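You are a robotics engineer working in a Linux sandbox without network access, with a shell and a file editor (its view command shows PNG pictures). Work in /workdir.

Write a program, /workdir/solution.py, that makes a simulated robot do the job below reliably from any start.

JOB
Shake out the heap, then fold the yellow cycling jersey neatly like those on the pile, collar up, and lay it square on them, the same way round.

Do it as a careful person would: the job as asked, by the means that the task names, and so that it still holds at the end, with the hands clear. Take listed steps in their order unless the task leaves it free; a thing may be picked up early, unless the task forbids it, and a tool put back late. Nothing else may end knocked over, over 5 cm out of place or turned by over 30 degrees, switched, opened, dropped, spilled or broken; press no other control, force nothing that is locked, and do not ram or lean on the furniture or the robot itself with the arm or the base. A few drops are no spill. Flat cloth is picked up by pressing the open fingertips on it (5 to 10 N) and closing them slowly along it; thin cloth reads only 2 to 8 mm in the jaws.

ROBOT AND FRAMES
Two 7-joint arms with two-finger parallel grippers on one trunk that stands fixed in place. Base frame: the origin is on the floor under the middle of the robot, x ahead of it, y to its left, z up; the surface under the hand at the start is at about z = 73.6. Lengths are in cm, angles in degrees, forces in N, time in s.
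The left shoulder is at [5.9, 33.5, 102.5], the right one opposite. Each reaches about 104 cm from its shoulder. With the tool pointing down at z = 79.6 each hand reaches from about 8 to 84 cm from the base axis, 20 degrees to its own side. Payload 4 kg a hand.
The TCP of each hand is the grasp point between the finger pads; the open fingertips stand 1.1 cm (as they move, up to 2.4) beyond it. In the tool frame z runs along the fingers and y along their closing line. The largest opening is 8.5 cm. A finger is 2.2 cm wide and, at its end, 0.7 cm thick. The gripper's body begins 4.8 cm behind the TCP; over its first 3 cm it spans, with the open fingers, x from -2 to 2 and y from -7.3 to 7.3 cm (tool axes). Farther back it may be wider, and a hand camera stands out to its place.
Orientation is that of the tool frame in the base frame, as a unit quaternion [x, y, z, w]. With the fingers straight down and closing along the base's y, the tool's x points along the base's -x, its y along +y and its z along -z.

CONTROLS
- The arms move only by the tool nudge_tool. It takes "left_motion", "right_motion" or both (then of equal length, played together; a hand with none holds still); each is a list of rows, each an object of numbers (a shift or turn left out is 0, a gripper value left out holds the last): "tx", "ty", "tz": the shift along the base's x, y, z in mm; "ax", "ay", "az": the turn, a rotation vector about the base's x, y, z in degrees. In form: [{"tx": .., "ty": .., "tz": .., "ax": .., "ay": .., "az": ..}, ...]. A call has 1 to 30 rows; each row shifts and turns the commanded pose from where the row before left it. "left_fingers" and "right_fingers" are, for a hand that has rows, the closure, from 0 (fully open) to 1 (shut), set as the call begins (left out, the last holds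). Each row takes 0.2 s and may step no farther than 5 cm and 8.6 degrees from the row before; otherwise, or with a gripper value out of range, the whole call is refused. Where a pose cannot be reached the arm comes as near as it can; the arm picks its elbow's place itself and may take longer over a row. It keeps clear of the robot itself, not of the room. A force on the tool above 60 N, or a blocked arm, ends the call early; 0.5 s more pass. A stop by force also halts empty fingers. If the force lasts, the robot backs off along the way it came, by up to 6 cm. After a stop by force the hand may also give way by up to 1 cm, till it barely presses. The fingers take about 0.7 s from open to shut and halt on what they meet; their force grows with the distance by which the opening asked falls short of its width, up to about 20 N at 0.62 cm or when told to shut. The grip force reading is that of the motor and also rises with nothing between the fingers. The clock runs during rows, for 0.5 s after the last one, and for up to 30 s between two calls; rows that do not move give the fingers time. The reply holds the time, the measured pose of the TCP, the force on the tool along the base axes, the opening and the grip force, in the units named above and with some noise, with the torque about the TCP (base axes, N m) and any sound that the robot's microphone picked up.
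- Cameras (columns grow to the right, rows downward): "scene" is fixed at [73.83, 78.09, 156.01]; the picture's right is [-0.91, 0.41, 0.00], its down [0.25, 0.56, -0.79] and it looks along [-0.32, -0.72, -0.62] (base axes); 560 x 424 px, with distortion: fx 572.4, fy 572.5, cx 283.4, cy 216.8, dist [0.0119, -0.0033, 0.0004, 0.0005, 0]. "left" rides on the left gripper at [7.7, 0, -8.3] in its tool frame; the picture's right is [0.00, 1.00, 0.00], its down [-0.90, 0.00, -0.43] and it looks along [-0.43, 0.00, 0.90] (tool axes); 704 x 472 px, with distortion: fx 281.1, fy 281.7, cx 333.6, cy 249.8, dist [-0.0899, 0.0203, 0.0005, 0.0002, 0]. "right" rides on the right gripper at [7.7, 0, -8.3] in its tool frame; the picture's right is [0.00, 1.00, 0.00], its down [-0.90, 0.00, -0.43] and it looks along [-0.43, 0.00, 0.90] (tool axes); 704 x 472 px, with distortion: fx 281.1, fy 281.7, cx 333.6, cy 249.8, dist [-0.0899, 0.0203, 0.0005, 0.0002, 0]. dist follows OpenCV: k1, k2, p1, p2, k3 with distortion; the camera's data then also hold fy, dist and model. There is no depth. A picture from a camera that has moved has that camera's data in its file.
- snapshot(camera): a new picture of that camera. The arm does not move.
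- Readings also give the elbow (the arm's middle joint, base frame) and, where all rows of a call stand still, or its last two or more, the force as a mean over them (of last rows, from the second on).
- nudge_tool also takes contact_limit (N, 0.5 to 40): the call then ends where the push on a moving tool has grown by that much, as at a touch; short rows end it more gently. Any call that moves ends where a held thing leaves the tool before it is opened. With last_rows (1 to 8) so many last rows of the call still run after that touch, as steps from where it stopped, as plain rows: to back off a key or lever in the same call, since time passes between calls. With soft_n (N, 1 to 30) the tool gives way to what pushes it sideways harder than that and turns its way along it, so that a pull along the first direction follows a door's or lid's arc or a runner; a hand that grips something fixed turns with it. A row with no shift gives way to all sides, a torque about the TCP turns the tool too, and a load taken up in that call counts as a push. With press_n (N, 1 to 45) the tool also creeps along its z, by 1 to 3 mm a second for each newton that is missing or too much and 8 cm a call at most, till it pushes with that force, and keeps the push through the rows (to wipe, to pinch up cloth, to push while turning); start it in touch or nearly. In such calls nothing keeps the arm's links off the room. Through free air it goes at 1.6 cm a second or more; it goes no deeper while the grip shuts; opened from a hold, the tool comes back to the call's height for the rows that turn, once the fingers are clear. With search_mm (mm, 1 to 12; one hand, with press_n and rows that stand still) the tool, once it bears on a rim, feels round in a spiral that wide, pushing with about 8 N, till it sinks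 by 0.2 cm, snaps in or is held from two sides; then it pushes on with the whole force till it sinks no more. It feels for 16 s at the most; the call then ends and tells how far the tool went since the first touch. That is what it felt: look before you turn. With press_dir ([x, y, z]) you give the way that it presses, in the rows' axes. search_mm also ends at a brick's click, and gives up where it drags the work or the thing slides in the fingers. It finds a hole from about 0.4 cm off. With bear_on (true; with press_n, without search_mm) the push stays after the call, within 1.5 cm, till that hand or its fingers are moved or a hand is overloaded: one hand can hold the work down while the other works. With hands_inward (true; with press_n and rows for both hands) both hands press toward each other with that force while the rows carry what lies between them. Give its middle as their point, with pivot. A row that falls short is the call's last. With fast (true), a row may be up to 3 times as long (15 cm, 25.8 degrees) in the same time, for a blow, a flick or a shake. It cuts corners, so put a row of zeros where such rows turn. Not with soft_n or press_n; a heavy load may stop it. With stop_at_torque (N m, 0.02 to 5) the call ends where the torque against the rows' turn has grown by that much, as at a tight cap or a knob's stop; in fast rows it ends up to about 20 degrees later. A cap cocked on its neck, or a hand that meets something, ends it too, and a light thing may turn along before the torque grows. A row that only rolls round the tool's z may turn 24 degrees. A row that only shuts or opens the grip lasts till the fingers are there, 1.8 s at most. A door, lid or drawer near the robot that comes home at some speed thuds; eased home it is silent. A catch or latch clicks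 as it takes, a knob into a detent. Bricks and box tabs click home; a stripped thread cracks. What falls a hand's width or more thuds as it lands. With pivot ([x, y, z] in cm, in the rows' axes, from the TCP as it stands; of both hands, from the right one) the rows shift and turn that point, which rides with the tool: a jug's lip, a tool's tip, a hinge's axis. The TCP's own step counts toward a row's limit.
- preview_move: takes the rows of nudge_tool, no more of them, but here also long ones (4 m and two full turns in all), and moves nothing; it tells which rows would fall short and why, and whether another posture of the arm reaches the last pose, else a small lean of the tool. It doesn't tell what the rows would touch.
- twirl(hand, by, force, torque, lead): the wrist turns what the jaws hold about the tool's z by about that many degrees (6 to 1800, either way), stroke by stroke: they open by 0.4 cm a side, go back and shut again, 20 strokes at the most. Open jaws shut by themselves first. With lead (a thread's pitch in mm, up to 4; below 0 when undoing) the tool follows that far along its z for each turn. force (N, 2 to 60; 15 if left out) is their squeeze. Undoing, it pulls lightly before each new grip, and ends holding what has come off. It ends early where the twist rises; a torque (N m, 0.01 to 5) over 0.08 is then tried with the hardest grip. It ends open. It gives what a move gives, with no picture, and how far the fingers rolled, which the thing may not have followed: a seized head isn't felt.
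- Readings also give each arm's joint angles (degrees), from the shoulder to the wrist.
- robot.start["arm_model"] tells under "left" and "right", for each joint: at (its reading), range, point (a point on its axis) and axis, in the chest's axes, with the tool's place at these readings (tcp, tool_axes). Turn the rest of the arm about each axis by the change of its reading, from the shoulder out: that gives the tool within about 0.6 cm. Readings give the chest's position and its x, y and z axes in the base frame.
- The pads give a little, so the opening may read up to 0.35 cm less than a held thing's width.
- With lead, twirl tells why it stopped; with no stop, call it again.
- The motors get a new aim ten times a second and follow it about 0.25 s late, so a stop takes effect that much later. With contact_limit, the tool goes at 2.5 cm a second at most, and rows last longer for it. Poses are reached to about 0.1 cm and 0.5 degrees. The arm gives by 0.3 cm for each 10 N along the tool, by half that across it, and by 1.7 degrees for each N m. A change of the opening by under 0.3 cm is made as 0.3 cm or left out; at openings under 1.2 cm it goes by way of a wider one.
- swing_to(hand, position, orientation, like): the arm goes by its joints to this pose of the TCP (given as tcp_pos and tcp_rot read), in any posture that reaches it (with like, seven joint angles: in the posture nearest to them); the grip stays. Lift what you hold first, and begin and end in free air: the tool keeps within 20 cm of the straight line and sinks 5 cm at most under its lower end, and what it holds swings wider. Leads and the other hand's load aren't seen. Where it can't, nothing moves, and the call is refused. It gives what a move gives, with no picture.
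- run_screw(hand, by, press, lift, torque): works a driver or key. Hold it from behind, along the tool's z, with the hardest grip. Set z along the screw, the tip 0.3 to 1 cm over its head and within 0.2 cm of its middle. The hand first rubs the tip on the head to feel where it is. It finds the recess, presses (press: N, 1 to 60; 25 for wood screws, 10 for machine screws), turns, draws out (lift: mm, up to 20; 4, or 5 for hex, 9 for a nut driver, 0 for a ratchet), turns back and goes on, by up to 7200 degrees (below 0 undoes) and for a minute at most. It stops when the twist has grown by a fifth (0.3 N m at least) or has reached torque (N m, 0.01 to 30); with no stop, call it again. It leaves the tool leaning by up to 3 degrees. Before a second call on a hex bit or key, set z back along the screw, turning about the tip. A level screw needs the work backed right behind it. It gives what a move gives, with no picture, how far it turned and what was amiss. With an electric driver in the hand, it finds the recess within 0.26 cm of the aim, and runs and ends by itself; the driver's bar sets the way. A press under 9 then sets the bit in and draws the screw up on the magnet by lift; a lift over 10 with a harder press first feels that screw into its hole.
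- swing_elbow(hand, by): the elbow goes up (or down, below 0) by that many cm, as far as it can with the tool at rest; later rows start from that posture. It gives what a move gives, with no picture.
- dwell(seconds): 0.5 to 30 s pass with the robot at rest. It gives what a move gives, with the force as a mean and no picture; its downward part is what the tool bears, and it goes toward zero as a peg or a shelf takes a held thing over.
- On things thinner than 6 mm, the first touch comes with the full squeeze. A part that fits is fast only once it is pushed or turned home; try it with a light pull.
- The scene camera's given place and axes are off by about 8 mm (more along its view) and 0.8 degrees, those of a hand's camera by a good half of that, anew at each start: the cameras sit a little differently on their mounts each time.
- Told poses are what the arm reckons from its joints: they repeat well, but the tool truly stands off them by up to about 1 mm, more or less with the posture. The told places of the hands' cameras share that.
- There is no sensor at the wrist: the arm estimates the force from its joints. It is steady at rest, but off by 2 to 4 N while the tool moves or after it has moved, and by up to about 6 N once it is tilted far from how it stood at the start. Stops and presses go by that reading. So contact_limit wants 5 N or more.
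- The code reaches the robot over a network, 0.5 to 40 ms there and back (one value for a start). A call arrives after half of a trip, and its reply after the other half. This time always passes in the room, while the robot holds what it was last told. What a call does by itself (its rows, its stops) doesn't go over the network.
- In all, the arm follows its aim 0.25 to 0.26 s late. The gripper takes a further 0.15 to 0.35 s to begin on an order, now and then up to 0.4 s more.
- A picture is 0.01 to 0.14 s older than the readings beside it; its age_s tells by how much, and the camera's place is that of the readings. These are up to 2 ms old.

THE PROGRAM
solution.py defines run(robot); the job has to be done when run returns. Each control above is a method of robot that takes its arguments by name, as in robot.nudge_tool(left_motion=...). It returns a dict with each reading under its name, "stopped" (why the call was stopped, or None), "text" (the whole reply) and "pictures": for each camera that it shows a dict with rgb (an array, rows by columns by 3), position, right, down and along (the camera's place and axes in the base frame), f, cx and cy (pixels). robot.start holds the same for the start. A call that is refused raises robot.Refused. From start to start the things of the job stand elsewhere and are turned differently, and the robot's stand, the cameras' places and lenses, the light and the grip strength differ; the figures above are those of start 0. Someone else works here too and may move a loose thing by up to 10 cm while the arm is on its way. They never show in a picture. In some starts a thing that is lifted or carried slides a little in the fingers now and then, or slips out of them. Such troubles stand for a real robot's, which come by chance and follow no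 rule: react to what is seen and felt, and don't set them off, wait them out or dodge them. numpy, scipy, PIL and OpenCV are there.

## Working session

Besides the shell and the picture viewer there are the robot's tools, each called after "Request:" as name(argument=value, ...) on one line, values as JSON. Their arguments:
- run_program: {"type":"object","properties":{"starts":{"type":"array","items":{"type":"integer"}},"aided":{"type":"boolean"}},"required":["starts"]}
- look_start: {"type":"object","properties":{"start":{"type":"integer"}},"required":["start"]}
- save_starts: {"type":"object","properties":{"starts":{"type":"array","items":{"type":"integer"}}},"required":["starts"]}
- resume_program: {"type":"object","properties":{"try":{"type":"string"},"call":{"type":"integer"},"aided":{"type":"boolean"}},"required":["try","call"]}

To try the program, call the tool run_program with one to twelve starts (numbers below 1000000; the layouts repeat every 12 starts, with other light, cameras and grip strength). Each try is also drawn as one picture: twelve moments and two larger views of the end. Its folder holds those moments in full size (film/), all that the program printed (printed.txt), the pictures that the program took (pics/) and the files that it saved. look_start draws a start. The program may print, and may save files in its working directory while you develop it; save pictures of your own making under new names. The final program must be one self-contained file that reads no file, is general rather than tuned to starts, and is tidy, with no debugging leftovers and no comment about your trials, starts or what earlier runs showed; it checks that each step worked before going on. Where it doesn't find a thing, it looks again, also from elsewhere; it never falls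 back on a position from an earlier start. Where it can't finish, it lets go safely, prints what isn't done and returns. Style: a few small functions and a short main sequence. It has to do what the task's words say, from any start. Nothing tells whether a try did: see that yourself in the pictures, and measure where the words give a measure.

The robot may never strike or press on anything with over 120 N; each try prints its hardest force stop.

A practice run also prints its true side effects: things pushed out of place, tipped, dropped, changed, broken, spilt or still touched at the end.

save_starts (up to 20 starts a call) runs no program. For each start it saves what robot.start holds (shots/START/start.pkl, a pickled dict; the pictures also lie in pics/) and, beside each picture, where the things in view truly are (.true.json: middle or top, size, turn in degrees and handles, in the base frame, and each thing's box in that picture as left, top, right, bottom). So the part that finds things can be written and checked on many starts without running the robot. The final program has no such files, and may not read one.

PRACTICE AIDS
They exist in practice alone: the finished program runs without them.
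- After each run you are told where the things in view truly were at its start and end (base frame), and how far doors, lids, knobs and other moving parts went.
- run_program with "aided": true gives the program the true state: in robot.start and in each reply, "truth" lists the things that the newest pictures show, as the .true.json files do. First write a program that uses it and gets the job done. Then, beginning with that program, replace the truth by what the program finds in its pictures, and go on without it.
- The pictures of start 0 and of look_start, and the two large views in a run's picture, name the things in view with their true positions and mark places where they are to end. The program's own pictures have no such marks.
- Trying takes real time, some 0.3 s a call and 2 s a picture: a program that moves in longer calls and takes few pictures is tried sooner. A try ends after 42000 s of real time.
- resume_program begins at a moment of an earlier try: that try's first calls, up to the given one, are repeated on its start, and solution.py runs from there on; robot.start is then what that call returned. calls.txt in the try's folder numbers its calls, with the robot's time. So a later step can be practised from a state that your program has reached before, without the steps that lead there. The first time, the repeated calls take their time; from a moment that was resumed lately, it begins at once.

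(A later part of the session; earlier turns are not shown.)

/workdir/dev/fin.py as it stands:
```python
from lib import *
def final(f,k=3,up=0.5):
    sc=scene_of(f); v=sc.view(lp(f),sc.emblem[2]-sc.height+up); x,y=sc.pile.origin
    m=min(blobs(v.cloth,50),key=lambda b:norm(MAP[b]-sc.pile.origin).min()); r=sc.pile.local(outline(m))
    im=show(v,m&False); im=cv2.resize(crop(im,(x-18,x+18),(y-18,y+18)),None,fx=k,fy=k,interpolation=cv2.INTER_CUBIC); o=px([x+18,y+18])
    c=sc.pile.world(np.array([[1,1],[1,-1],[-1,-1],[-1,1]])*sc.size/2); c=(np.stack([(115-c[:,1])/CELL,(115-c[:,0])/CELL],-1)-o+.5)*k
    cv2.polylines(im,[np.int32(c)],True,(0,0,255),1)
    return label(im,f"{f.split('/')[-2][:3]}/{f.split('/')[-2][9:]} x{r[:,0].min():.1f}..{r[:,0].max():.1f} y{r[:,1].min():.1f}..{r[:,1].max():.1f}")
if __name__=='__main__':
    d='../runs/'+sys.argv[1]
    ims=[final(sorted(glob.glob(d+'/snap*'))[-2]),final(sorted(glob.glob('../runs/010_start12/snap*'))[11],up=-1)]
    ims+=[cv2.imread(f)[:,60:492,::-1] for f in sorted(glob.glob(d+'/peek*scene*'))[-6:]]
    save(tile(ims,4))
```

```bash
cd /workdir/dev; cat p5_carry.py p6_spread.py
```

```text
# ---------------------------------------------------------------- pinching and carrying cloth

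TILTS = np.array([tilt for tilt in product(np.arange(-72.0, 73, 6), repeat=2) if np.hypot(*tilt) <= 75])


def grip(at, closing, path, slack=0.5):
    """A pinch at a place on the table, the jaws closing along a bearing, and the way to carry it.

    The path lists (place of the fingertips, turn of the cloth so far, wished tilt of the hand);
    slack is the cost for each degree that the jaws close off that bearing.
    """
    return SimpleNamespace(at=np.asarray(at, float), closing=closing, path=path, slack=slack)


def pinch_options(hand, hold, opening):
    """Poses that put both open fingertips on the cloth, with their costs and yaws."""
    off, flip, lean = np.array(list(product(np.arange(-90, 90, 10), (0, 180), np.arange(-20, 56, 5)))).T
    yaw = hold.closing + 90 + off + flip
    rotations = tool(yaw, lean[:, None] * direction(yaw))
    touching = np.c_[-np.clip(lean / 20, -1.1, 1.1), 0 * lean, fingertip(opening) + 0 * lean]
    positions = hold.at - rotations.apply(touching)
    twist = wrap(yaw - heading(hand, hold.at))
    twists = np.array([twist + turn - heading(hand, place) + heading(hand, hold.at) for place, turn, _ in hold.path])
    twist = np.maximum(abs(twists).max(0), abs(twist))
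    camera_under = np.maximum(-(direction(yaw) * hold.path[-1][2]).sum(-1), 0)
    cost = hold.slack * abs(off) + abs(lean) + 0.05 * twist + 3 * np.maximum(twist - 135, 0) + 0.3 * camera_under
    return (positions, rotations, cost), yaw


def plan_for(holds, opening):
    """The stations that carry out each hand's grip, the pinch first, and what they cost."""
    options, yaws = {}, {}
    for hand, hold in holds.items():
        options[hand], yaws[hand] = pinch_options(hand, hold, opening)
    picks, cost = choose_poses(options)
    yaws = {hand: yaws[hand][i] for hand, i in picks.items()}
    stations, worst = [{hand: (options[hand][0][i], options[hand][1][i]) for hand, i in picks.items()}], 0.0
    for stops in zip(*(hold.path for hold in holds.values())):
        for hand, (place, turn, wish) in zip(holds, stops):
            rotations = tool(yaws[hand] + turn, TILTS)
            positions = place - rotations.apply([0, 0, fingertip(0)])
            low = holds[hand].at[2] + 5.5 - (positions + rotations.apply(CAMERA_AT))[:, 2]
            options[hand] = positions, rotations, 0.5 * norm(TILTS - wish) + 30 * np.maximum(low, 0)
        picks, step_cost = choose_poses(options)
        stations.append({hand: (options[hand][0][i], options[hand][1][i]) for hand, i in picks.items()})
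        worst = max(worst, step_cost)
    return SimpleNamespace(stations=stations, cost=cost + worst, hands=list(holds), holds=holds, opening=opening)


def plan(grips, opening=4.5):
    """The easiest way to share the grips between the hands."""
    return min((plan_for(dict(zip(hands, grips)), opening) for hands in (HANDS, HANDS[::-1])), key=lambda way: way.cost)


def check_hold(arms, hands, stopped=None):
    if stopped or not all(arms.holds(hand) for hand in hands):
        raise Setback(stopped or "the jaws are empty")


def has_moved(scene, sight, hand, at):
    """Whether the hovering hand sees the jersey elsewhere than it lay."""
    view = scene.view(scene.arms.picture(hand), 0.7)
    gone = view.table & grow(sight.mask, -1.5)
    come = view.cloth & ~grow(sight.bulk, 3) & (norm(MAP - at[:2]) < 9) & ~box_mask(scene.pile, scene.size, 3)
    return area(gone | come) > 15


def pinch(scene, way, sight, hover=12.0, thickness=0.6):
    """Press the open fingertips on the cloth and close them; tells whether all the hands hold it."""
    arms, start, press = scene.arms, way.stations[0], {"press_n": PINCH_FORCE, "press_dir": [0, 0, -1]}
    arms.travel(shifted(start, hover * UP))
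    if sight and any(has_moved(scene, sight, hand, hold.at) for hand, hold in way.holds.items()):
        return False
    stopped = arms.follow([shifted(start, (thickness + height) * UP) for height in (4, 2, 0.8, 0)], opening=way.opening)
    for _ in range(3):
        stopped = stopped or arms.follow([arms.shifted(way.hands)] * 4, **press)
        if all(arms.state[hand + "_ft_force"][2] > 0.7 * PINCH_FORCE for hand in way.hands):
            break
    stopped = stopped or arms.follow([arms.shifted(way.hands)], opening=0, **press)
    if not stopped and all(arms.holds(hand) for hand in way.hands):
        return True
    let_go(arms, way.hands)
    return False


def carry(arms, stations, **options):
    check_hold(arms, stations[0], arms.follow(stations, **options))


def shake(arms, hands):
    """Jerk the hanging cloth down and up so that its folds fall out."""
    carry(arms, [arms.shifted(hands, -5 * UP), arms.shifted(hands)] * 3, step=15, fast=True)


def let_go(arms, hands, opening=4.5, stroke=None):
    """Open the jaws, stroke the standing edge over if asked, and draw the hands off the cloth."""
    arms.follow([arms.shifted(hands)], opening=opening)
    if stroke is not None:
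        arms.follow([arms.shifted(hands, np.r_[stroke, 0])], step=2)
    clear = {hand: (arms.aim[hand][0] - arms.aim[hand][1].apply(4 * UP), arms.aim[hand][1]) for hand in hands}
    arms.follow([clear, {hand: (position + 9 * UP, rotation) for hand, (position, rotation) in clear.items()}])


# ---------------------------------------------------------------- shaking out and spreading

def work_place(scene):
    """Where the jersey is to lie for folding, beside the pile: the collar's middle, x toward the hem."""
    pile = scene.edge.local(MAP[box_mask(scene.pile, scene.size)])[:, 1]
    ahead = scene.edge.local([scene.edge.origin[0] + 20, 0])[1]
    across = scene.side * max((scene.side * pile).max() + 1.2 * scene.size[1] + 4, scene.side * ahead)
    return Frame(scene.edge.world([3, across]), scene.edge.angle)


def hanging_stops(scene, start, end, length, extra):
    """(Place, share of the turn, height) to lift cloth of that length, shake it and trail it along end's x."""
    run = length + extra
    top = scene.edge.world(np.maximum(scene.edge.local(end.world([-run, 0])), [8, -np.inf]))
    lift = [(start + share * (top - start), share, height) for share, height in ((0.1, 0.4 * length), (0.5, length), (1, length + 8))]
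    lay = ((run, length + 3), (run - 14, length - 4), ((run - 14) / 2, (length - 3) / 2), (0, 1.2))
    return lift + [(end.world([-left, 0]), 1, height) for left, height in lay]


def hang_and_lay(scene, way, sight, **options):
    """Pinch, lift, shake, trail the jersey onto the table and let go; returns where the pinched places end."""
    if not pinch(scene, way, sight, **options):
        return None
    carry(scene.arms, way.stations[1:4])
    shake(scene.arms, way.hands)
    carry(scene.arms, way.stations[4:])
    let_go(scene.arms, way.hands)
    scene.jersey_at = np.mean([hold.path[-2][0][:2] for hold in way.holds.values()], 0)
    return [hold.path[-1][0][:2] for hold in way.holds.values()]


def draw_out(scene, sight, at, inward, **options):
    """Shake the jersey by one place and trail it along the table toward the pile, which brings its far ends out."""
    place, side = work_place(scene), scene.side * VAR.pop("wrong", 1)
    end = Frame(place.world([17, -side * 21]), place.angle - side * 90)
    turn = wrap(end.angle - bearing(inward), 180)
    path = [(np.r_[point, scene.height + height], share * turn, 0)
            for point, share, height in hanging_stops(scene, at[:2], end, 2.3 * scene.size[0], 15)]
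    return hang_and_lay(scene, plan([grip(at, bearing(inward) + 90, path, 0.2)]), sight, hover=17, **options)


def draw_out_by(scene, sight, tip):
    return draw_out(scene, sight, np.r_[tip.at + 2.5 * tip.inward, scene.height], tip.inward)


def two_hand_way(scene, points, closings, end, length, opening=4.5):
    """Carry two points so that the first ends on the left of the frame `end`, trailing along its x."""
    middle, half = (points[0] + points[1]) / 2, norm(points[0] - points[1]) / 2
    turn = wrap(end.angle + 90 - bearing(points[0] - points[1]))
    grips = []
    for point, closing, side in zip(points, closings, (1, -1)):
        path = [(np.r_[Frame(at, end.angle + (share - 1) * turn).world([0, side * half]), scene.height + height], share * turn, 0)
                for at, share, height in hanging_stops(scene, middle, end, length, 8)]
        grips.append(grip(np.r_[point, scene.height], closing, path, 0.2))
    return plan(grips, opening)


def open_out(scene, sight, tips):
    """Shake the jersey by two tips and trail it toward the robot."""
    place = work_place(scene)
    tips = sorted(tips, key=lambda tip: place.local(tip.at)[1])
    points = [tip.at + 2.5 * tip.inward for tip in tips]
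    end = Frame(place.world([3, 2 * scene.side]), place.angle + 180)
    way = two_hand_way(scene, points, [bearing(tip.inward) + 90 for tip in tips], end, 1.55 * scene.size[0])
    return hang_and_lay(scene, way, sight)


def lay_by_hem(scene, sight, hem):
    """Shake the jersey by its hem corners and trail it away from the robot, so the collar lies nearest."""
    opening, inset = VAR["hem"]
    place, length, ring = work_place(scene), 2 * scene.size[0] - 2, hem.local(outline(sight.mask))
    points = hem.world([[-2.2, rim(ring, 1, side, -2.2) - side * inset] for side in (1, -1)])
    points = sorted(points, key=lambda point: -place.local(point)[1])
    end = Frame(place.world([length, 0]), place.angle)
    return hang_and_lay(scene, two_hand_way(scene, points, [hem.angle + 90] * 2, end, length, opening), sight)


def lies_flat(scene, sight, hem):
    """Whether the whole body lies spread out, from the hem to the collar."""
    body, ring, length = measure_body(sight.mask, hem.angle)
    trunk = box_mask(Frame(body.world([-0.42 * length, 0]), body.angle), [0.84 * length, 1.45 * scene.size[1]], -2)
    middle = box_mask(Frame(body.world([-0.48 * length, 0]), body.angle), [0.96 * length, scene.size[1]], -2)
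    return (area((trunk | middle) & ~sight.mask) < 3 and abs(length - 2.1 * scene.size[0]) < 3
            and abs(ring[ring[:, 0] > -length / 2, 1]).max() < 0.95 * scene.size[1])


def lies_ready(scene, hem):
    """Whether the hem lies where it should for folding."""
    place = work_place(scene)
    return abs(wrap(hem.angle - place.angle)) < 20 and norm(hem.origin - place.world([2 * scene.size[0], 0])) < 8


def next_tips(tips, held):
    """The two tips to shake by: those farthest apart, or the one that hung lowest and one that was held."""
    if len(held) < 2:
        return max(combinations(tips, 2), key=lambda pair: norm(pair[0].at - pair[1].at))
    line = Frame(held[0], bearing(held[1] - held[0]))
    kept = [min(tips, key=lambda tip: norm(tip.at - point)) for point in held]
    lowest = max(tips, key=lambda tip: abs(line.local(tip.at)[1]))
    return lowest, max(kept, key=lambda tip: norm(tip.at - lowest.at))


def spread(scene):
    """Shake the jersey out until it lies flat on its front beside the pile, the collar nearest."""
    held, lays = None, 0
    for _ in range(MOST_SHAKES):
        sight = scene.look()
        hem = find_hem(sight.mask, 1.6 * scene.size[1])
        flat = hem and lies_flat(scene, sight, hem)
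        tips = [tip for tip in find_tips(sight.mask, 5) if scene.is_clear(tip.at)]
        pair = len(tips) > 1 and next_tips(tips, held or [])
        if flat and sight.emblem is None and lies_ready(scene, hem):
            return sight
        if flat and sight.emblem is not None and tips:
            held = draw_out_by(scene, sight, max(tips, key=lambda tip: hem.local(tip.at) @ [-0.3, scene.side]))
        elif hem and lays < 2:
            held, lays = lay_by_hem(scene, sight, hem), lays + 1
        elif pair and norm(pair[0].at - pair[1].at) > 1.4 * scene.size[0] and held:
            held, lays = open_out(scene, sight, pair), 0
        else:
            held, lays = draw_out_by(scene, sight, find_limb(sight.mask, scene.is_clear(MAP))), 0
    raise Setback("the jersey would not lie flat")
```

```bash
cd /workdir/dev; cat p7_fold.py p8_main.py hook.py v.py build.sh
```

```text
# ---------------------------------------------------------------- folding

def fold_grip(scene, at, toward, reach, rest, tilt, arc=0.7):
    """A grip on an edge that carries it along the bearing `toward`, over a crease that lies `reach` away."""
    path = []
    for share in np.linspace(0, 1, 7)[1:]:
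        back, up = reach * direction(180 * share)
        place = np.r_[at + (reach - back) * direction(toward), scene.height + arc * up + rest * np.sqrt(share)]
        path.append((place, 0, -tilt * share * direction(toward)))
    return grip(np.r_[at, scene.height], toward, path, 1.5)


def take_hold(scene, sight, choose, **options):
    """Pinch the jersey in the way that choose makes of a sight; after a miss, look anew and bite deeper."""
    for deeper in (0, 0.3, 0.7, 1.2):
        way = choose(sight, deeper)
        if pinch(scene, way, sight, **options):
            return way
        sight = scene.look()
    raise Setback("the jersey could not be pinched")


def side_way(scene, side, creased, sight, deeper):
    """Hem corner and sleeve of one side, each with one finger on the table, go over onto the back."""
    opening, bite, tilt, rest = VAR["side"]
    bite += deeper
    body, ring, length = measure_body(sight.mask, scene.edge.angle, creased)
    upper = ring[ring[:, 0] < -0.6 * length]
    outward = upper @ [-0.45, side]
    grips = []
    for along in (rim(ring, 0, 1, side * 0.65 * scene.size[1]) - 2.2, upper[outward > outward.max() - 0.8, 0].mean()):
        out = abs(rim(ring, 1, side, along)) - bite
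        grips.append(fold_grip(scene, body.world([along, side * (out + opening / 2)]), body.angle - 90 * side,
                               max(out - scene.size[1] / 2, 1), rest, tilt))
    return plan(grips, opening)


def crease_error(scene, sight, creased):
    """How far the creased sides stray from the width of the pile."""
    _, ring, length = measure_body(sight.mask, scene.edge.angle, creased)
    return max(abs(side * rim(ring, 1, side, along) - scene.size[1] / 2)
               for side in creased for along in np.linspace(-3, 6 - length, 30))


def fold_sides(scene, sight):
    """Fold both sides, sleeves and all, onto the back."""
    creased = []
    for side in (1, -1):
        way = take_hold(scene, sight, partial(side_way, scene, side, creased))
        carry(scene.arms, way.stations[1:], step=3)
        peek(scene.arms)
        let_go(scene.arms, HANDS, 2.5)
        creased.append(side)
        sight = scene.look()
        if crease_error(scene, sight, creased) > VAR["crease"]:
            raise Setback("a side is not folded straight")
    return sight


def half_way(scene, sight, deeper):
    """Both shoulders go over onto the hem."""
    opening, bite, inset, rest, stroke, short, arc = VAR["half"]
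    bite += deeper
    body, ring, length = measure_body(sight.mask, scene.edge.angle, (1, -1))
    grips = []
    for side in (1, -1):
        across = rim(ring, 1, side, 6 - length) - side * inset
        held = rim(ring, 0, -1, across) + bite
        grips.append(fold_grip(scene, body.world([held - opening / 2, across]), body.angle, -length / 2 - held - short, rest, 30, arc))
    return plan(grips, opening)


def packet_errors(scene, sight):
    """How far the folded jersey is off the pile's size, how far anything sticks out, and how far off its emblem is."""
    packet, size = fit_rectangle(sight.mask, scene.edge.angle)
    emblem = np.inf if sight.emblem is None else norm(packet.local(sight.emblem) - scene.pile.local(scene.emblem[:2]))
    return np.array([abs(size - scene.size - 0.7).max(), (abs(packet.local(outline(sight.mask))) - size / 2).max(), emblem])


def fold_in_half(scene, sight):
    """Fold the collar end over onto the hem, which brings collar and emblem to the top."""
    way = take_hold(scene, sight, partial(half_way, scene), thickness=0.9)
    carry(scene.arms, way.stations[1:], step=3.5)
    peek(scene.arms)
    let_go(scene.arms, HANDS, 2.5, VAR["half"][4] * scene.edge.axes[0])
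    scene.jersey_at = scene.jersey_at + scene.size[0] / 2 * scene.edge.axes[0]
    sight = scene.look(1.2)
    if (packet_errors(scene, sight) > VAR["packet"]).any():
        raise Setback("the folded jersey is not neat")
    return sight


# ---------------------------------------------------------------- onto the pile

def stack_way(scene, sight, deeper):
    """The folded jersey is lifted by both sides of its collar end, hangs, and is trailed onto the pile."""
    opening, inset, depth, give, roll = VAR["stack"]
    packet, size = fit_rectangle(sight.mask, scene.edge.angle)
    ring, along, reach = packet.local(outline(sight.mask)), size[0] / 2 - depth, size[0] - depth
    turn, top, grips = wrap(scene.pile.angle - packet.angle), scene.emblem[2] + 1.0, []
    for side in (1, -1):
        across = rim(ring, 1, side, along) - side * (inset + deeper)
        held = across - give * side
        path = [(np.r_[packet.world([along - back * reach, held]), level + up * reach], 0, 25 * packet.axes[0])
                for back, up, level in ((0.15, 0.45, scene.height), (0.45, 0.85, scene.height), (0.7, 1.3, top))]
        path += [(np.r_[scene.pile.world([along - back * reach, held]), top + up * reach], turn,
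                  np.array([25 * min(up, 1), -side * roll * max(1.1 - 2 * up, 0)]) @ scene.pile.axes)
                 for back, up in ((1.1, 1.3), (1.1, 1.02), (0.85, 0.87), (0.5, 0.74), (0.2, 0.47), (0.05, 0.22), (0, 0.06))]
        grips.append(grip(np.r_[packet.world([along, across]), scene.height], packet.angle + 90, path, 1.5))
    return plan(grips, opening + 2 * deeper)


def pile_errors(scene):
    """How far anything stands out beyond the pile, and how far the top emblem is from that of the pile."""
    view, pile = scene.view_pile(1.5)
    emblem = find_print(view.ink, pile)
    if emblem is None:
        return np.full(2, np.inf)
    return np.array([(abs(scene.pile.local(outline(pile))) - scene.size / 2).max(), norm(emblem - scene.emblem[:2])])


def stack(scene, sight):
    """Lay the folded jersey square on the pile."""
    arms = scene.arms
    way = take_hold(scene, sight, partial(stack_way, scene), thickness=1.0)
    peek(arms)
    carry(arms, way.stations[1:5], step=3.5)
    moved = np.r_[scene.track_pile([arms.picture(hand) for hand in HANDS]), 0]
    scene.jersey_at = scene.pile.origin
    carry(arms, [shifted(station, moved) for station in way.stations[5:]], step=2.5)
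    peek(arms)
    let_go(arms, HANDS, 3)
    if (pile_errors(scene) > VAR["pile"]).any():
        raise Setback("the jersey does not lie square on the pile")


# ---------------------------------------------------------------- after a setback

def put_down(scene):
    """Lower whatever the hands still hold onto the work place, and let go."""
    arms = scene.arms
    holding = [hand for hand in HANDS if arms.holds(hand)]
    if holding:
        scene.jersey_at = work_place(scene).world([20, 0])
        start = arms.shifted(HANDS)
        goal = np.r_[scene.jersey_at - np.mean([start[hand][0][:2] for hand in holding], 0),
                     scene.height - min(start[hand][0][2] for hand in HANDS)]
        arms.follow([shifted(start, goal * [share, share, 1] + 40 * UP) for share in (0.3, 1)])
        arms.follow([arms.shifted(holding, -31 * UP)])
    let_go(arms, HANDS, FULL_OPENING)


def take_off_pile(scene):
    """Pull the jersey off the pile if it was laid there or hides the pile's emblem."""
    laid = norm(scene.jersey_at - scene.pile.origin) < 1
    for share in (0, 0.6, 1):
        view, cloth = scene.view_pile(0)
        if not cloth.any() or not laid and find_emblem(view, scene.emblem[:2]) is not None:
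            return
        spot = scene.pile.world(share * unit(scene.pile.local(MAP[cloth]).mean(0)) * (scene.size / 2 - 3))
        if draw_out(scene, None, np.r_[spot, scene.emblem[2]], scene.edge.axes[0], thickness=2):
            return


def clear_hands(arms):
    arms.follow([arms.shifted(HANDS)], opening=FULL_OPENING)
    arms.travel(raised())


# ---------------------------------------------------------------- the job

def fold_and_stack(scene):
    for attempt in range(VAR.get("attempts", MOST_ATTEMPTS)):
        try:
            if attempt:
                take_off_pile(scene)
            sight = spread(scene)
            sight = fold_sides(scene, sight)
            sight = fold_in_half(scene, sight)
            return stack(scene, sight)
        except Setback as setback:
            print("Setback:", setback)
            put_down(scene)
    raise Unfinished("every attempt had a setback")


def run(robot):
    scene = Scene(Arms(robot))
    try:
        scene.survey()
        fold_and_stack(scene)
        print("The jersey is folded and lies on the pile.")
    except (Unfinished, Setback, robot.Refused) as reason:
        print("Not done: the jersey does not lie neatly folded on the pile;", reason)
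    with suppress(Setback):
        clear_hands(scene.arms)


# ---- development hooks
import time as _time, pickle as _pickle, traceback as _tb
_T0=_time.time(); _SC=[]; _P=[]
def log(*a):
    with open('log.txt','a') as f: print(*a,file=f)
def _things(r):
    t=r.get('truth'); return (t['things'] if isinstance(t,dict) else t) or []
def _state(sc):
    return {k:(('F',v.origin,v.angle) if isinstance(v,Frame) else ('B',np.packbits(v)) if isinstance(v,np.ndarray) and v.dtype==bool else v) for k,v in vars(sc).items() if k!='arms'}
class _Proxy:
    def __init__(s,robot): s.r=robot; s.start=robot.start; s.Refused=robot.Refused; s.n=0
    def __getattr__(s,name):
        def f(**kw):
            try: r=getattr(s.r,name)(**kw)
            except s.Refused as e: log('  REFUSED',name,kw.get('hand'),np.round(kw.get('position',0)),str(e)[:160]); raise
            s.n+=1
            if name=='snapshot':
                c=kw['camera']
                _pickle.dump({**r,'pictures':{c:r['pictures'][c]},'scene':_state(_SC[-1]) if _SC else None},open(f'snap{s.n:03d}_{c}_.pkl','wb'))
                log(f'  #{s.n} snap {c}',*[(t['own_corners'],t['neck'],t['lies_open'],t['top_z']) for t in _things(r) if 'own_corners' in t])
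            else:
                log(f"  #{s.n} [{_time.time()-_T0:.0f}s t={r.get('time_s')}] {name}",{k:(len(v) if 'motion' in k else v) for k,v in kw.items() if k not in('position','orientation','like','press_dir')},'STOP '+r['stopped'][:110] if r.get('stopped') else '',*[f"\n      {h}: {r[h+'_tcp_pos']} w={r[h+'_gripper_width']} F={r[h+'_ft_force']} q={np.round(r[h+'_joint angles']).astype(int).tolist()}" for h in HANDS if h+'_motion' in kw or kw.get('hand')==h])
            return r
        return f
def _wrap(name):
    f=globals()[name]
    def g(*a,**k):
        log('>',name,f'(after #{_P[0].n})')
        try: r=f(*a,**k)
        except Exception as e: log('! ',name,repr(e)[:200]); raise
        if name=='plan': log('   cost',round(r.cost),{h:np.round(x.at[:2],1).tolist() for h,x in r.holds.items()})
        if 'error' in name or name=='lies_flat': log('   =',name,np.round(r*1.0,1))
        return r
    globals()[name]=g
for _n in 'plan draw_out open_out lay_by_hem spread side_way fold_in_half stack put_down take_off_pile crease_error packet_errors pile_errors lies_flat'.split():
    if _n in globals(): _wrap(_n)
_init=Scene.__init__
def _i(s,*a): _init(s,*a); _SC.append(s)
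Scene.__init__=_i
_run=run
def peek(arms,cams=('scene','left','right')):
    for c in cams:
        r=_P[0].r.snapshot(camera=c); _P[0].n+=1
        cv2.imwrite(f'peek{_P[0].n:03d}_{c}.jpg',np.asarray(r['pictures'][c]['rgb'],np.uint8)[:,:,::-1])
    log(f'  #{_P[0].n} peek',*[(t['own_corners'],t['neck'],t['lies_open'],t['top_z']) for t in _things(r) if 'own_corners' in t])
_hm=has_moved
def has_moved(*a):
    r=_hm(*a)
    if r: log('MOVED')
    return r and not VAR.get('ignore_moves')
VAR={}
def run(robot):
    if 'variant' in globals(): VAR.update(variant(robot)); log('VAR',VAR)
    _P.append(_Proxy(robot))
    try:
        _run(_P[0])
        if 'after' in globals(): after(_SC[-1])
    except Exception: log(_tb.format_exc()); print(_tb.format_exc().splitlines()[-1])
def variant(robot):
    s=which(robot)%12
    v=dict(attempts=1,hem=[(3.0,2.6),(4.0,0.8)][s%2],side=(4,2.3,50,2.4),crease=3,
      half=(3.6,2.9,1.7,2.6,4,-0.5,[0.7,0.55][s//2%2]),packet=[9,9,99],pile=[9,99],
      stack=[(5.0,2.0,4.3,0.3,35),(4.0,1.6,4.3,0.3,35),(4.5,2.6,4.3,0.3,0)][s%3])
    if s==9: v['wrong']=-1
    return v
def after(scene):
    a=scene.arms
    if which(_P[0])%12==0:
        a.follow([a.shifted(['left'],[0,0,40])]); a.follow([a.shifted(['left'],[0,0,-40])])
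#!/bin/bash
cd /workdir/dev; cat p[0-9]_*.py "$@" hook.py > ../solution.py; python3 -c "exec(open('../solution.py').read())"; date
```

```bash
cd /workdir/dev; cat stages.py ends.py pin.py pk.py dig.sh; ls ../runs | tail -14; ls ../runs/014_start31 | head -80
```

```text
"""stages.py RUN starts : the last look before each of the named steps, large, with a 5 cm grid of dots"""
from lib import *
import re
from looks import pairs
def before(d,names):
    ps=pairs(d); out=[]
    for m in re.finditer(r'^> (\w+) \(after #(\d+)',open(d+'/log.txt').read(),re.M):
        if m[1] in names:
            c=[p for p in ps if int(os.path.basename(p[1])[4:7])<=int(m[2])]
            if c: a,b=c[-1]; sc=scene_of(b); out.append((m[1],sc,sc.find_jersey([lp(a),lp(b)],0.7),b))
    return out
if __name__=='__main__':
    k=float(os.environ.get('K',1.5)); rows=[]; W=float(os.environ.get('W',23))
    for s in sys.argv[2:]:
        d=f'../runs/{sys.argv[1]}_start{s}'; ims=[]; c=None
        for n,sc,si,f in before(d,os.environ.get('N','fold_side fold_in_half stack').split()):
            p=MAP[si.mask]; c=(p.min(0)+p.max(0))/2 if c is None else c; x,y=c
            v=min(si.views,key=lambda v:v.rgb[si.mask&v.seen].mean()+1000*(~v.seen[si.mask]).mean())
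            fr,size=fit_rectangle(si.mask,sc.edge.angle)
            im=show(v,si.mask&False); im[::20,::20]=0
            im=cv2.resize(crop(im,(x-27,x+27),(y-W,y+W)),None,fx=k,fy=k,interpolation=cv2.INTER_CUBIC)
            ims.append(label(im,f'{s} #{os.path.basename(f)[4:7]} {size.round(1)} {fr.angle:.0f}'))
        if ims: rows.append(tile(ims,len(ims)))
    save(tile(rows,int(os.environ.get('C',1))))
"""ends.py RUN [starts]: final top view and film end for each start"""
from lib import *
from fin import final
run=sys.argv[1]; ds=sorted(glob.glob(f'../runs/{run}_start*'),key=lambda d:int(d.split('start')[1])); ims=[]; S=int(os.environ.get('S',400))
if len(sys.argv)>2: ds=[d for d in ds if d.split('start')[1] in sys.argv[2:]]
for d in ds:
    f=sorted(glob.glob(d+'/snap*'))[-1]; sc=scene_of(f); T=pickle.load(open(f,'rb')).get('truth') or []
    t=[t for t in T if 'neck' in t]; p=sorted([x for x in T if x['name'].startswith('folded')],key=lambda x:-x['centre'][2])
    if t:
        t=t[0]; fr=Frame(p[0]['centre'][:2],p[0]['yaw']+90) if p else sc.pile
        print(d[-7:],'corners',fr.local(np.array(t['corners'])[:,:2]).round(1).tolist(),'neck',fr.local(t['neck'][:2]).round(1),'top',round(t['top_z']-sc.height-4.2,1),t['lies_open'])
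    ims.append(cv2.resize(final(f,up=1.5),(S,S),interpolation=cv2.INTER_AREA))
    im=cv2.imread(sorted(glob.glob(d+'/film/*'))[-1])[:,:,::-1]; r,g,b=np.moveaxis(im.astype(float),-1,0)
    m=ndimage.binary_opening((g-b>0.55*g)&(g>0.72*r)&(g>60),iterations=3); l,n=ndimage.label(m); c=ndimage.center_of_mass(l==np.argmax(np.bincount(l.ravel())[1:])+1) if n else (200,320)
    ims.append(cv2.resize(cv2.getRectSubPix(np.ascontiguousarray(im),(230,230),(c[1],c[0])),(S,S),interpolation=cv2.INTER_CUBIC))
save(tile(ims,int(os.environ.get('C',4))))
"""pin.py RUN [steps]: every pinch with its places and widths"""
import sys,glob,re
for d in sorted(glob.glob(f'../runs/{sys.argv[1]}_start*'),key=lambda d:int(d.split('start')[1])):
    L=open(d+'/log.txt').read().split('\n'); step=''; out=[]
    for i,l in enumerate(L):
        m=re.match(r'> (draw_out|open_out|lay_by_hem|side_way|fold_in_half|stack|\w+_way)',l)
        if m: step=m[1]
        if "fingers': 1.0" in l and (len(sys.argv)<3 or step in sys.argv[2:]):
            out.append(step[:4]+l.split()[0]+' '+' '.join(re.sub(r'.*(l|r)\w+: \[(\S+), (\S+), (\S+)\] w=(\S+).*',lambda m:f'{float(m[2]):.0f},{float(m[3]):.0f},{float(m[4]):.1f}:{m[5]}',x) for x in L[i+1:i+3] if x.startswith('      ')))
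    print(d.split('start')[1],' | '.join(out))
"""pk.py RUN start:index[:cams] ... : peeks"""
from lib import *
ims=[]
for a in sys.argv[2:]:
    s,i,*c=a.split(':')
    for cam in ('scene','left','right'):
        if c and cam[0] not in c[0]: continue
        f=sorted(glob.glob(f'../runs/{sys.argv[1]}_start{s}/peek*{cam}*'))[int(i)]; im=cv2.imread(f)[:,:,::-1]
        ims.append(label(np.ascontiguousarray(im[24:448,54:614] if cam!='scene' else im),s+' '+os.path.basename(f)))
save(tile(ims,int(os.environ.get('C',3))))
for d in $(ls -d ../runs/$1_start* | sort -V); do echo -n "${d##*start}: "; grep "^> \|^   = \|^! \|MOVED\|REFUSED\|Error" $d/log.txt | grep -v "plan\|> .*_error\|> lies\|> spread" | sed 's/ (after #/@/; s/)$//; s/^> //; s/^ *= [a-z_]* /=/; s/REFUSED.*/REF/; s/^! .*Setback(/!/' | cut -c1-40 | tr '\n' ' '; grep -o "^  #[0-9]* \[[0-9]*s" $d/log.txt | tail -1; done
012_start12
013_start12
014_start24
014_start25
014_start26
014_start27
014_start28
014_start29
014_start30
014_start31
014_start32
014_start33
014_start34
014_start35
calls.txt
film
film.png
log.txt
peek120_scene.jpg
peek121_left.jpg
peek122_right.jpg
peek139_scene.jpg
peek140_left.jpg
peek141_right.jpg
peek159_scene.jpg
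peek160_left.jpg
peek161_right.jpg
peek179_scene.jpg
peek180_left.jpg
peek181_right.jpg
peek186_scene.jpg
peek187_left.jpg
peek188_right.jpg
pics
printed.txt
snap003_left_.pkl
snap004_right_.pkl
snap013_left_.pkl
snap017_left_.pkl
snap021_left_.pkl
snap026_left_.pkl
snap030_right_.pkl
snap032_right_.pkl
snap034_right_.pkl
snap036_right_.pkl
snap037_right_.pkl
snap041_left_.pkl
snap042_right_.pkl
snap045_left_.pkl
snap057_left_.pkl
snap058_right_.pkl
snap061_right_.pkl
snap062_left_.pkl
snap075_left_.pkl
snap076_right_.pkl
snap079_right_.pkl
snap080_left_.pkl
snap092_left_.pkl
snap093_right_.pkl
snap096_left_.pkl
snap097_right_.pkl
snap109_left_.pkl
snap110_right_.pkl
snap114_left_.pkl
snap115_right_.pkl
snap128_left_.pkl
snap129_right_.pkl
snap133_right_.pkl
snap134_left_.pkl
snap148_left_.pkl
snap149_right_.pkl
snap153_left_.pkl
snap154_right_.pkl
snap169_left_.pkl
snap170_right_.pkl
snap174_left_.pkl
snap175_right_.pkl
snap183_left_.pkl
snap184_right_.pkl
snap193_right_.pkl
solution.py
```

```bash
cd /workdir/dev; cat lib.py looks.py t7.py fake.py res.py ed.py; nproc; free -g
```

```text
import os,glob,pickle,json,sys,time
for f in sorted(glob.glob('/workdir/dev/p[0-9]_*.py')): exec(compile(open(f).read(),f,'exec'))
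from sheet import tile,save
def lp(f):
    d=pickle.load(open(f,'rb')); h=os.path.basename(f).split('_')[1]
    return take_picture(d,h)
def truth(s):
    import data
    return data.start(s%12)[1:]
def px(p): p=np.asarray(p); return np.stack([(115-p[...,1])/CELL,(115-p[...,0])/CELL],-1).round().astype(np.int32)
def show(v,*masks):
    im=np.uint8(np.clip(v.rgb,0,255)*np.where(v.seen,1,.3)[...,None]).copy()
    for m,c in zip(masks or (v.cloth,),((255,0,0),(0,0,255),(0,255,255),(255,255,255))):
        cv2.drawContours(im,cv2.findContours(np.uint8(m),cv2.RETR_LIST,1)[0],-1,c,1)
    return im
def crop(im,x,y): a=px([x[1],y[1]]); b=px([x[0],y[0]]); return im[max(a[1],0):b[1],max(a[0],0):b[0]].copy()
def label(im,t): cv2.putText(im,str(t),(3,13),0,0.45,(255,255,255),1); return im
Z6=np.zeros(6)
_fj=Scene.find_jersey
def _fj2(s,p,a):
    r=_fj(s,p,a)
    if r: r.views=[s.view(q,a) for q in p]
    return r
def _memo(f):
    C={}
    def g(p,h,m):
        k=(id(p),h,m.tobytes())
        if k not in C:
            if len(C)>6: C.clear()
            C[k]=(p,f(p,h,m))
        return C[k][1]
    return g
top_view=_memo(top_view); Scene.find_jersey=_fj2
def scene_of(f):
    sc=Scene(None); sc.side=1
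    for k,v in pickle.load(open(f,'rb'))['scene'].items():
        if isinstance(v,tuple) and isinstance(v[0],str): v=Frame(v[1],v[2]) if v[0]=='F' else np.unpackbits(v[1]).reshape(MAP.shape[:2])>0
        setattr(sc,k,v)
    return sc
"""looks.py RUN [starts] : one row per start, one fused top view per look"""
from lib import *
def pairs(d):
    fs=sorted(glob.glob(d+'/snap*.pkl')); n=lambda f:int(os.path.basename(f)[4:7])
    return [(a,b) for a,b in zip(fs,fs[1:]) if n(b)==n(a)+1 and '_left' in a and '_right' in b]
def sights(d,above=0.7):
    for a,b in pairs(d):
        sc=scene_of(b)
        if sc.pile is None or lp(a).position[2]<sc.height+33: continue
        yield sc,sc.find_jersey([lp(a),lp(b)],above),b
if __name__=='__main__':
    run=sys.argv[1]; ds=sorted(glob.glob(f'../runs/{run}_start*'),key=lambda d:int(d.split('start')[1]))
    sl=eval('slice('+os.environ.get('SL','None')+')'); k=float(os.environ.get('K',.7)); cols=int(os.environ.get('C',2))
    if len(sys.argv)>2: ds=[d for d in ds if d.split('start')[1] in sys.argv[2:]]
    rows=[]
    for d in ds:
        ims=[]
        for sc,si,f in list(sights(d))[sl]:
            if si is None: continue
            p=MAP[si.mask]; x,y=(p.min(0)+p.max(0))/2; x=max(x,40)
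            v=max(si.views,key=lambda v:v.seen[si.mask].sum())
            im=cv2.resize(crop(show(v,si.mask),(x-29,x+29),(y-32,y+32)),None,fx=k,fy=k,interpolation=cv2.INTER_AREA)
            ims.append(label(im,d.split('start')[1]+' #'+os.path.basename(f)[4:7]))
        if ims: rows.append(tile(ims,len(ims)))
    save(tile(rows,cols))
from lib import *
import lib,re
from looks import pairs
lib.VAR=dict(side=(4,2.3,50,2.4))
run=sys.argv[1]
for d in sorted(glob.glob(f'../runs/{run}_start*'))[int(sys.argv[2])::2]:
    ps=[p for p in pairs(d) if lp(p[0]).position[2]>110]; n=lambda p:int(os.path.basename(p[1])[4:7])
    ks=[int(k) for k in re.findall(r'^> side_way \(after #(\d+)',open(d+'/log.txt').read(),re.M)]
    for k,side,cr in zip(ks,(1,-1),([],[1])):
        i=[n(p) for p in ps].index(k); sc=scene_of(ps[i][1]); a,b=[sc.find_jersey([lp(f) for f in p],.7) for p in ps[i:i+2]]
        ta,tb=[[t for t in pickle.load(open(p[1],'rb'))['truth'] if 'neck' in t][0] for p in ps[i:i+2]]
        body,ring,L=measure_body(a.mask,sc.edge.angle,cr); way=side_way(sc,side,cr,a,0); r2=body.local(outline(b.mask))
        e=[side*rim(r2,1,side,x)-sc.size[1]/2 for x in (-2.5,-12,-24,-34,6-L)]
        mv=[side*(body.local(q(tb)[:2])-body.local(q(ta)[:2]))[1] for q in (lambda t:t['own_corners'][side>0],lambda t:t['neck'])]
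        print(d[-2:],side,'err',np.round(e,1),'shift hem,neck',np.round(mv,1),*[f"| {h[0]} {body.local(x.at[:2]).round(1)} z0={(way.stations[0][h][1].apply(UP)[:2]*57).round().astype(int)} z1={(way.stations[-1][h][1].apply(UP)[:2]*57).round().astype(int)} yaw={wrap(bearing(way.stations[0][h][1].apply([1,0,0]))-body.angle):.0f}" for h,x in way.holds.items()])
"""dry run of the program against stored pictures with a kinematic stand-in"""
from lib import *
import lib
from looks import pairs
exec(open('v.py').read()); S=int(sys.argv[1]); which=lambda r:S
lib.VAR=variant(None); lib.VAR.pop('wrong',0); lib.peek=lambda *a:None; lib.has_moved=lambda *a:False
def report(way):
    print('  cost',round(way.cost),{h:x.at[:2].round(1).tolist() for h,x in way.holds.items()},'gap',[round(gap(s)) for s in way.stations] if len(way.hands)>1 else '')
    for st in (way.stations[0],way.stations[-1]):
        print('     ',*[f"{h[0]} {p.round().astype(int).tolist()} z={(r.apply(UP)[:2]*57).round().astype(int).tolist()} yaw={round(bearing(r.apply([1,0,0])))} d={norm(posture(h,p,r)[2][0]):.0f} |" for h,(p,r) in st.items()])
def w(n):
    f=getattr(lib,n)
    def g(*a,**k):
        if n!='plan': print(n)
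        r=f(*a,**k)
        if n=='plan': report(r)
        elif 'error' in n or n=='lies_flat': print('  =',np.round(r*1.,1))
        return r
    setattr(lib,n,g)
for n in 'plan draw_out open_out lay_by_hem side_way half_way stack_way put_down take_off_pile crease_error packet_errors pile_errors lies_flat'.split(): w(n)
class R:
    class Refused(Exception): pass
    def __init__(s,files): s.start=pickle.load(open(f'../shots/{S}/start.pkl','rb')); s.st={k:v for k,v in s.start.items() if k!='pictures'}; s.f=list(files); s.st['stopped']=None
    def snapshot(s,camera):
        if not s.f: sys.exit()
        d=pickle.load(open(s.f.pop(0),'rb')); return dict(pictures={camera:list(d['pictures'].values())[0]})
    def swing_to(s,hand,position,orientation,like): s.st[hand+'_tcp_pos'],s.st[hand+'_tcp_rot']=position,orientation; return dict(s.st)
    def nudge_tool(s,**k):
        for h in HANDS:
            for r in k.get(h+'_motion',[]):
                v=np.array(list(r.values())); assert k.get('fast') or norm(v[:3])<=50 and norm(v[3:])<=8.6
                s.st[h+'_tcp_pos']=s.st[h+'_tcp_pos']+v[:3]/10; s.st[h+'_tcp_rot']=(Rotation.from_rotvec(v[3:],degrees=True)*Rotation.from_quat(s.st[h+'_tcp_rot'])).as_quat()
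            if 'contact_limit' in k and h+'_motion' in k: s.st[h+'_tcp_pos'][2]=scene_of(fs[14]).height+fingertip(8.5)
            if h+'_fingers' in k: s.st[h+'_gripper_width']=max(.3,8.5*(1-k[h+'_fingers']))
            s.st[h+'_ft_force']=[0,0,k.get('press_n',0)]
        return dict(s.st)
d=f'../runs/010_start{S}'; fs=sorted(glob.glob(d+'/snap*'))
def lk(d): return [p for p in pairs(d) if lp(p[0]).position[2]>107]
L=lk(d)[1:]
if S==12: L=L[:5]+[lk('../runs/011_start12')[i] for i in (3,6)]+[lk('../runs/013_start12')[1]]*2+[('../runs/013_start12/snap227_right_.pkl',)]
lib.run(R(fs[:10]+[fs[9]]+[f for p in L for f in p]))
"""res.py body.py RUNDIR... : build a solution that restores the scene state of one of these tries (picked by its pose) and runs body(scene)"""
import sys,glob,pickle,base64,zlib,os,re,subprocess
body=sys.argv[1]; S=[]
for a in sys.argv[2:]:
    d,call=a.split(':'); d='/workdir/runs/'+d
    t=[float(l.split()[1]) for l in open(d+'/calls.txt') if l.split()[0]==call][0]
    fs=[f for f in sorted(glob.glob(d+'/snap*.pkl'))]
    ok=[f for f in fs if int(os.path.basename(f)[4:7])<=int(call)] or fs[:1]
    S.append((t,int(call),pickle.load(open(ok[-1],'rb'))['scene']))
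src=open(body).read()+f'''
def run(robot):
    import pickle,base64,zlib
    S=pickle.loads(zlib.decompress(base64.b64decode({base64.b64encode(zlib.compress(pickle.dumps(S)))!r})))
    t,n,st=min(S,key=lambda s:abs(s[0]-robot.start['time_s']))
    robot.n=n
    if 'left_tcp_pos' not in robot.start:
        robot.start={{**robot.start,**robot.dwell(seconds=0.5)}}
    scene=Scene(Arms(robot))
    for k,v in st.items():
        if isinstance(v,tuple) and isinstance(v[0],str): v=Frame(v[1],v[2]) if v[0]=='F' else np.unpackbits(v[1]).reshape(MAP.shape[:2])>0
        setattr(scene,k,v)
    log('resumed',t,robot.start['time_s'])
    body(scene)
'''
open('/workdir/tmp/_res.py','w').write(src); subprocess.run(['/workdir/dev/build.sh','/workdir/tmp/_res.py'])
import re
def sub(f,a,b):
    s=open(f).read(); assert s.count(a)==1,(f,a,s.count(a)); open(f,'w').write(s.replace(a,b))
def subfn(f,name,new):
    s=open(f).read(); m=re.search(r'^( *)def '+name+r'\(.*?(?=^\n*(?:\1(?:def|class) |def |class |# ---)|\Z)',s,re.S|re.M); assert m,name
    tail='\n\n' if m.end()==len(s) else ''
    if not new: open(f,'w').write(s[:m.start()]+s[m.end():].lstrip('\n')); return
    open(f,'w').write(s[:m.start()]+new.strip('\n')+'\n'+tail+s[m.end():])
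2
               total        used        free      shared  buff/cache   available
Mem:               3           0           3           0           0           3
Swap:              0           0           0
```

```bash
cd /workdir/dev; N="side_way fold_in_half stack" K=1.15 C=2 python3 stages.py 014 24 25 27 28 30 31 34 35; cp ../tmp/a.png ../tmp/b.png; python3 ends.py 014 25 27 30 31 34 35
```

```text
start25 corners [[-11.7, -12.1], [9.1, -10.8], [9.0, 10.4], [-14.3, 8.3]] neck [9.7 1. ] top 4.6 0.32
start27 corners [[-14.4, 7.3], [-10.6, -14.8], [9.2, -10.8], [9.0, 8.0]] neck [ 8.8 -1.6] top 5.5 0.3
start30 corners [[-12.9, -6.7], [9.1, -9.9], [9.5, 10.3], [-11.6, 9.8]] neck [9.6 0.8] top 6.0 0.28
start31 corners [[-11.9, -11.1], [10.2, -10.5], [11.1, 10.5], [-11.8, 10.4]] neck [9.2 0.6] top 3.6 0.29
start34 corners [[-11.8, -10.4], [11.2, -11.1], [11.3, 10.3], [-10.8, 11.3]] neck [ 8.4 -0.7] top 3.4 0.3
start35 corners [[-12.1, 9.6], [-12.1, -11.1], [10.3, -10.0], [10.9, 9.8]] neck [ 9.4 -0.1] top 3.7 0.28
```

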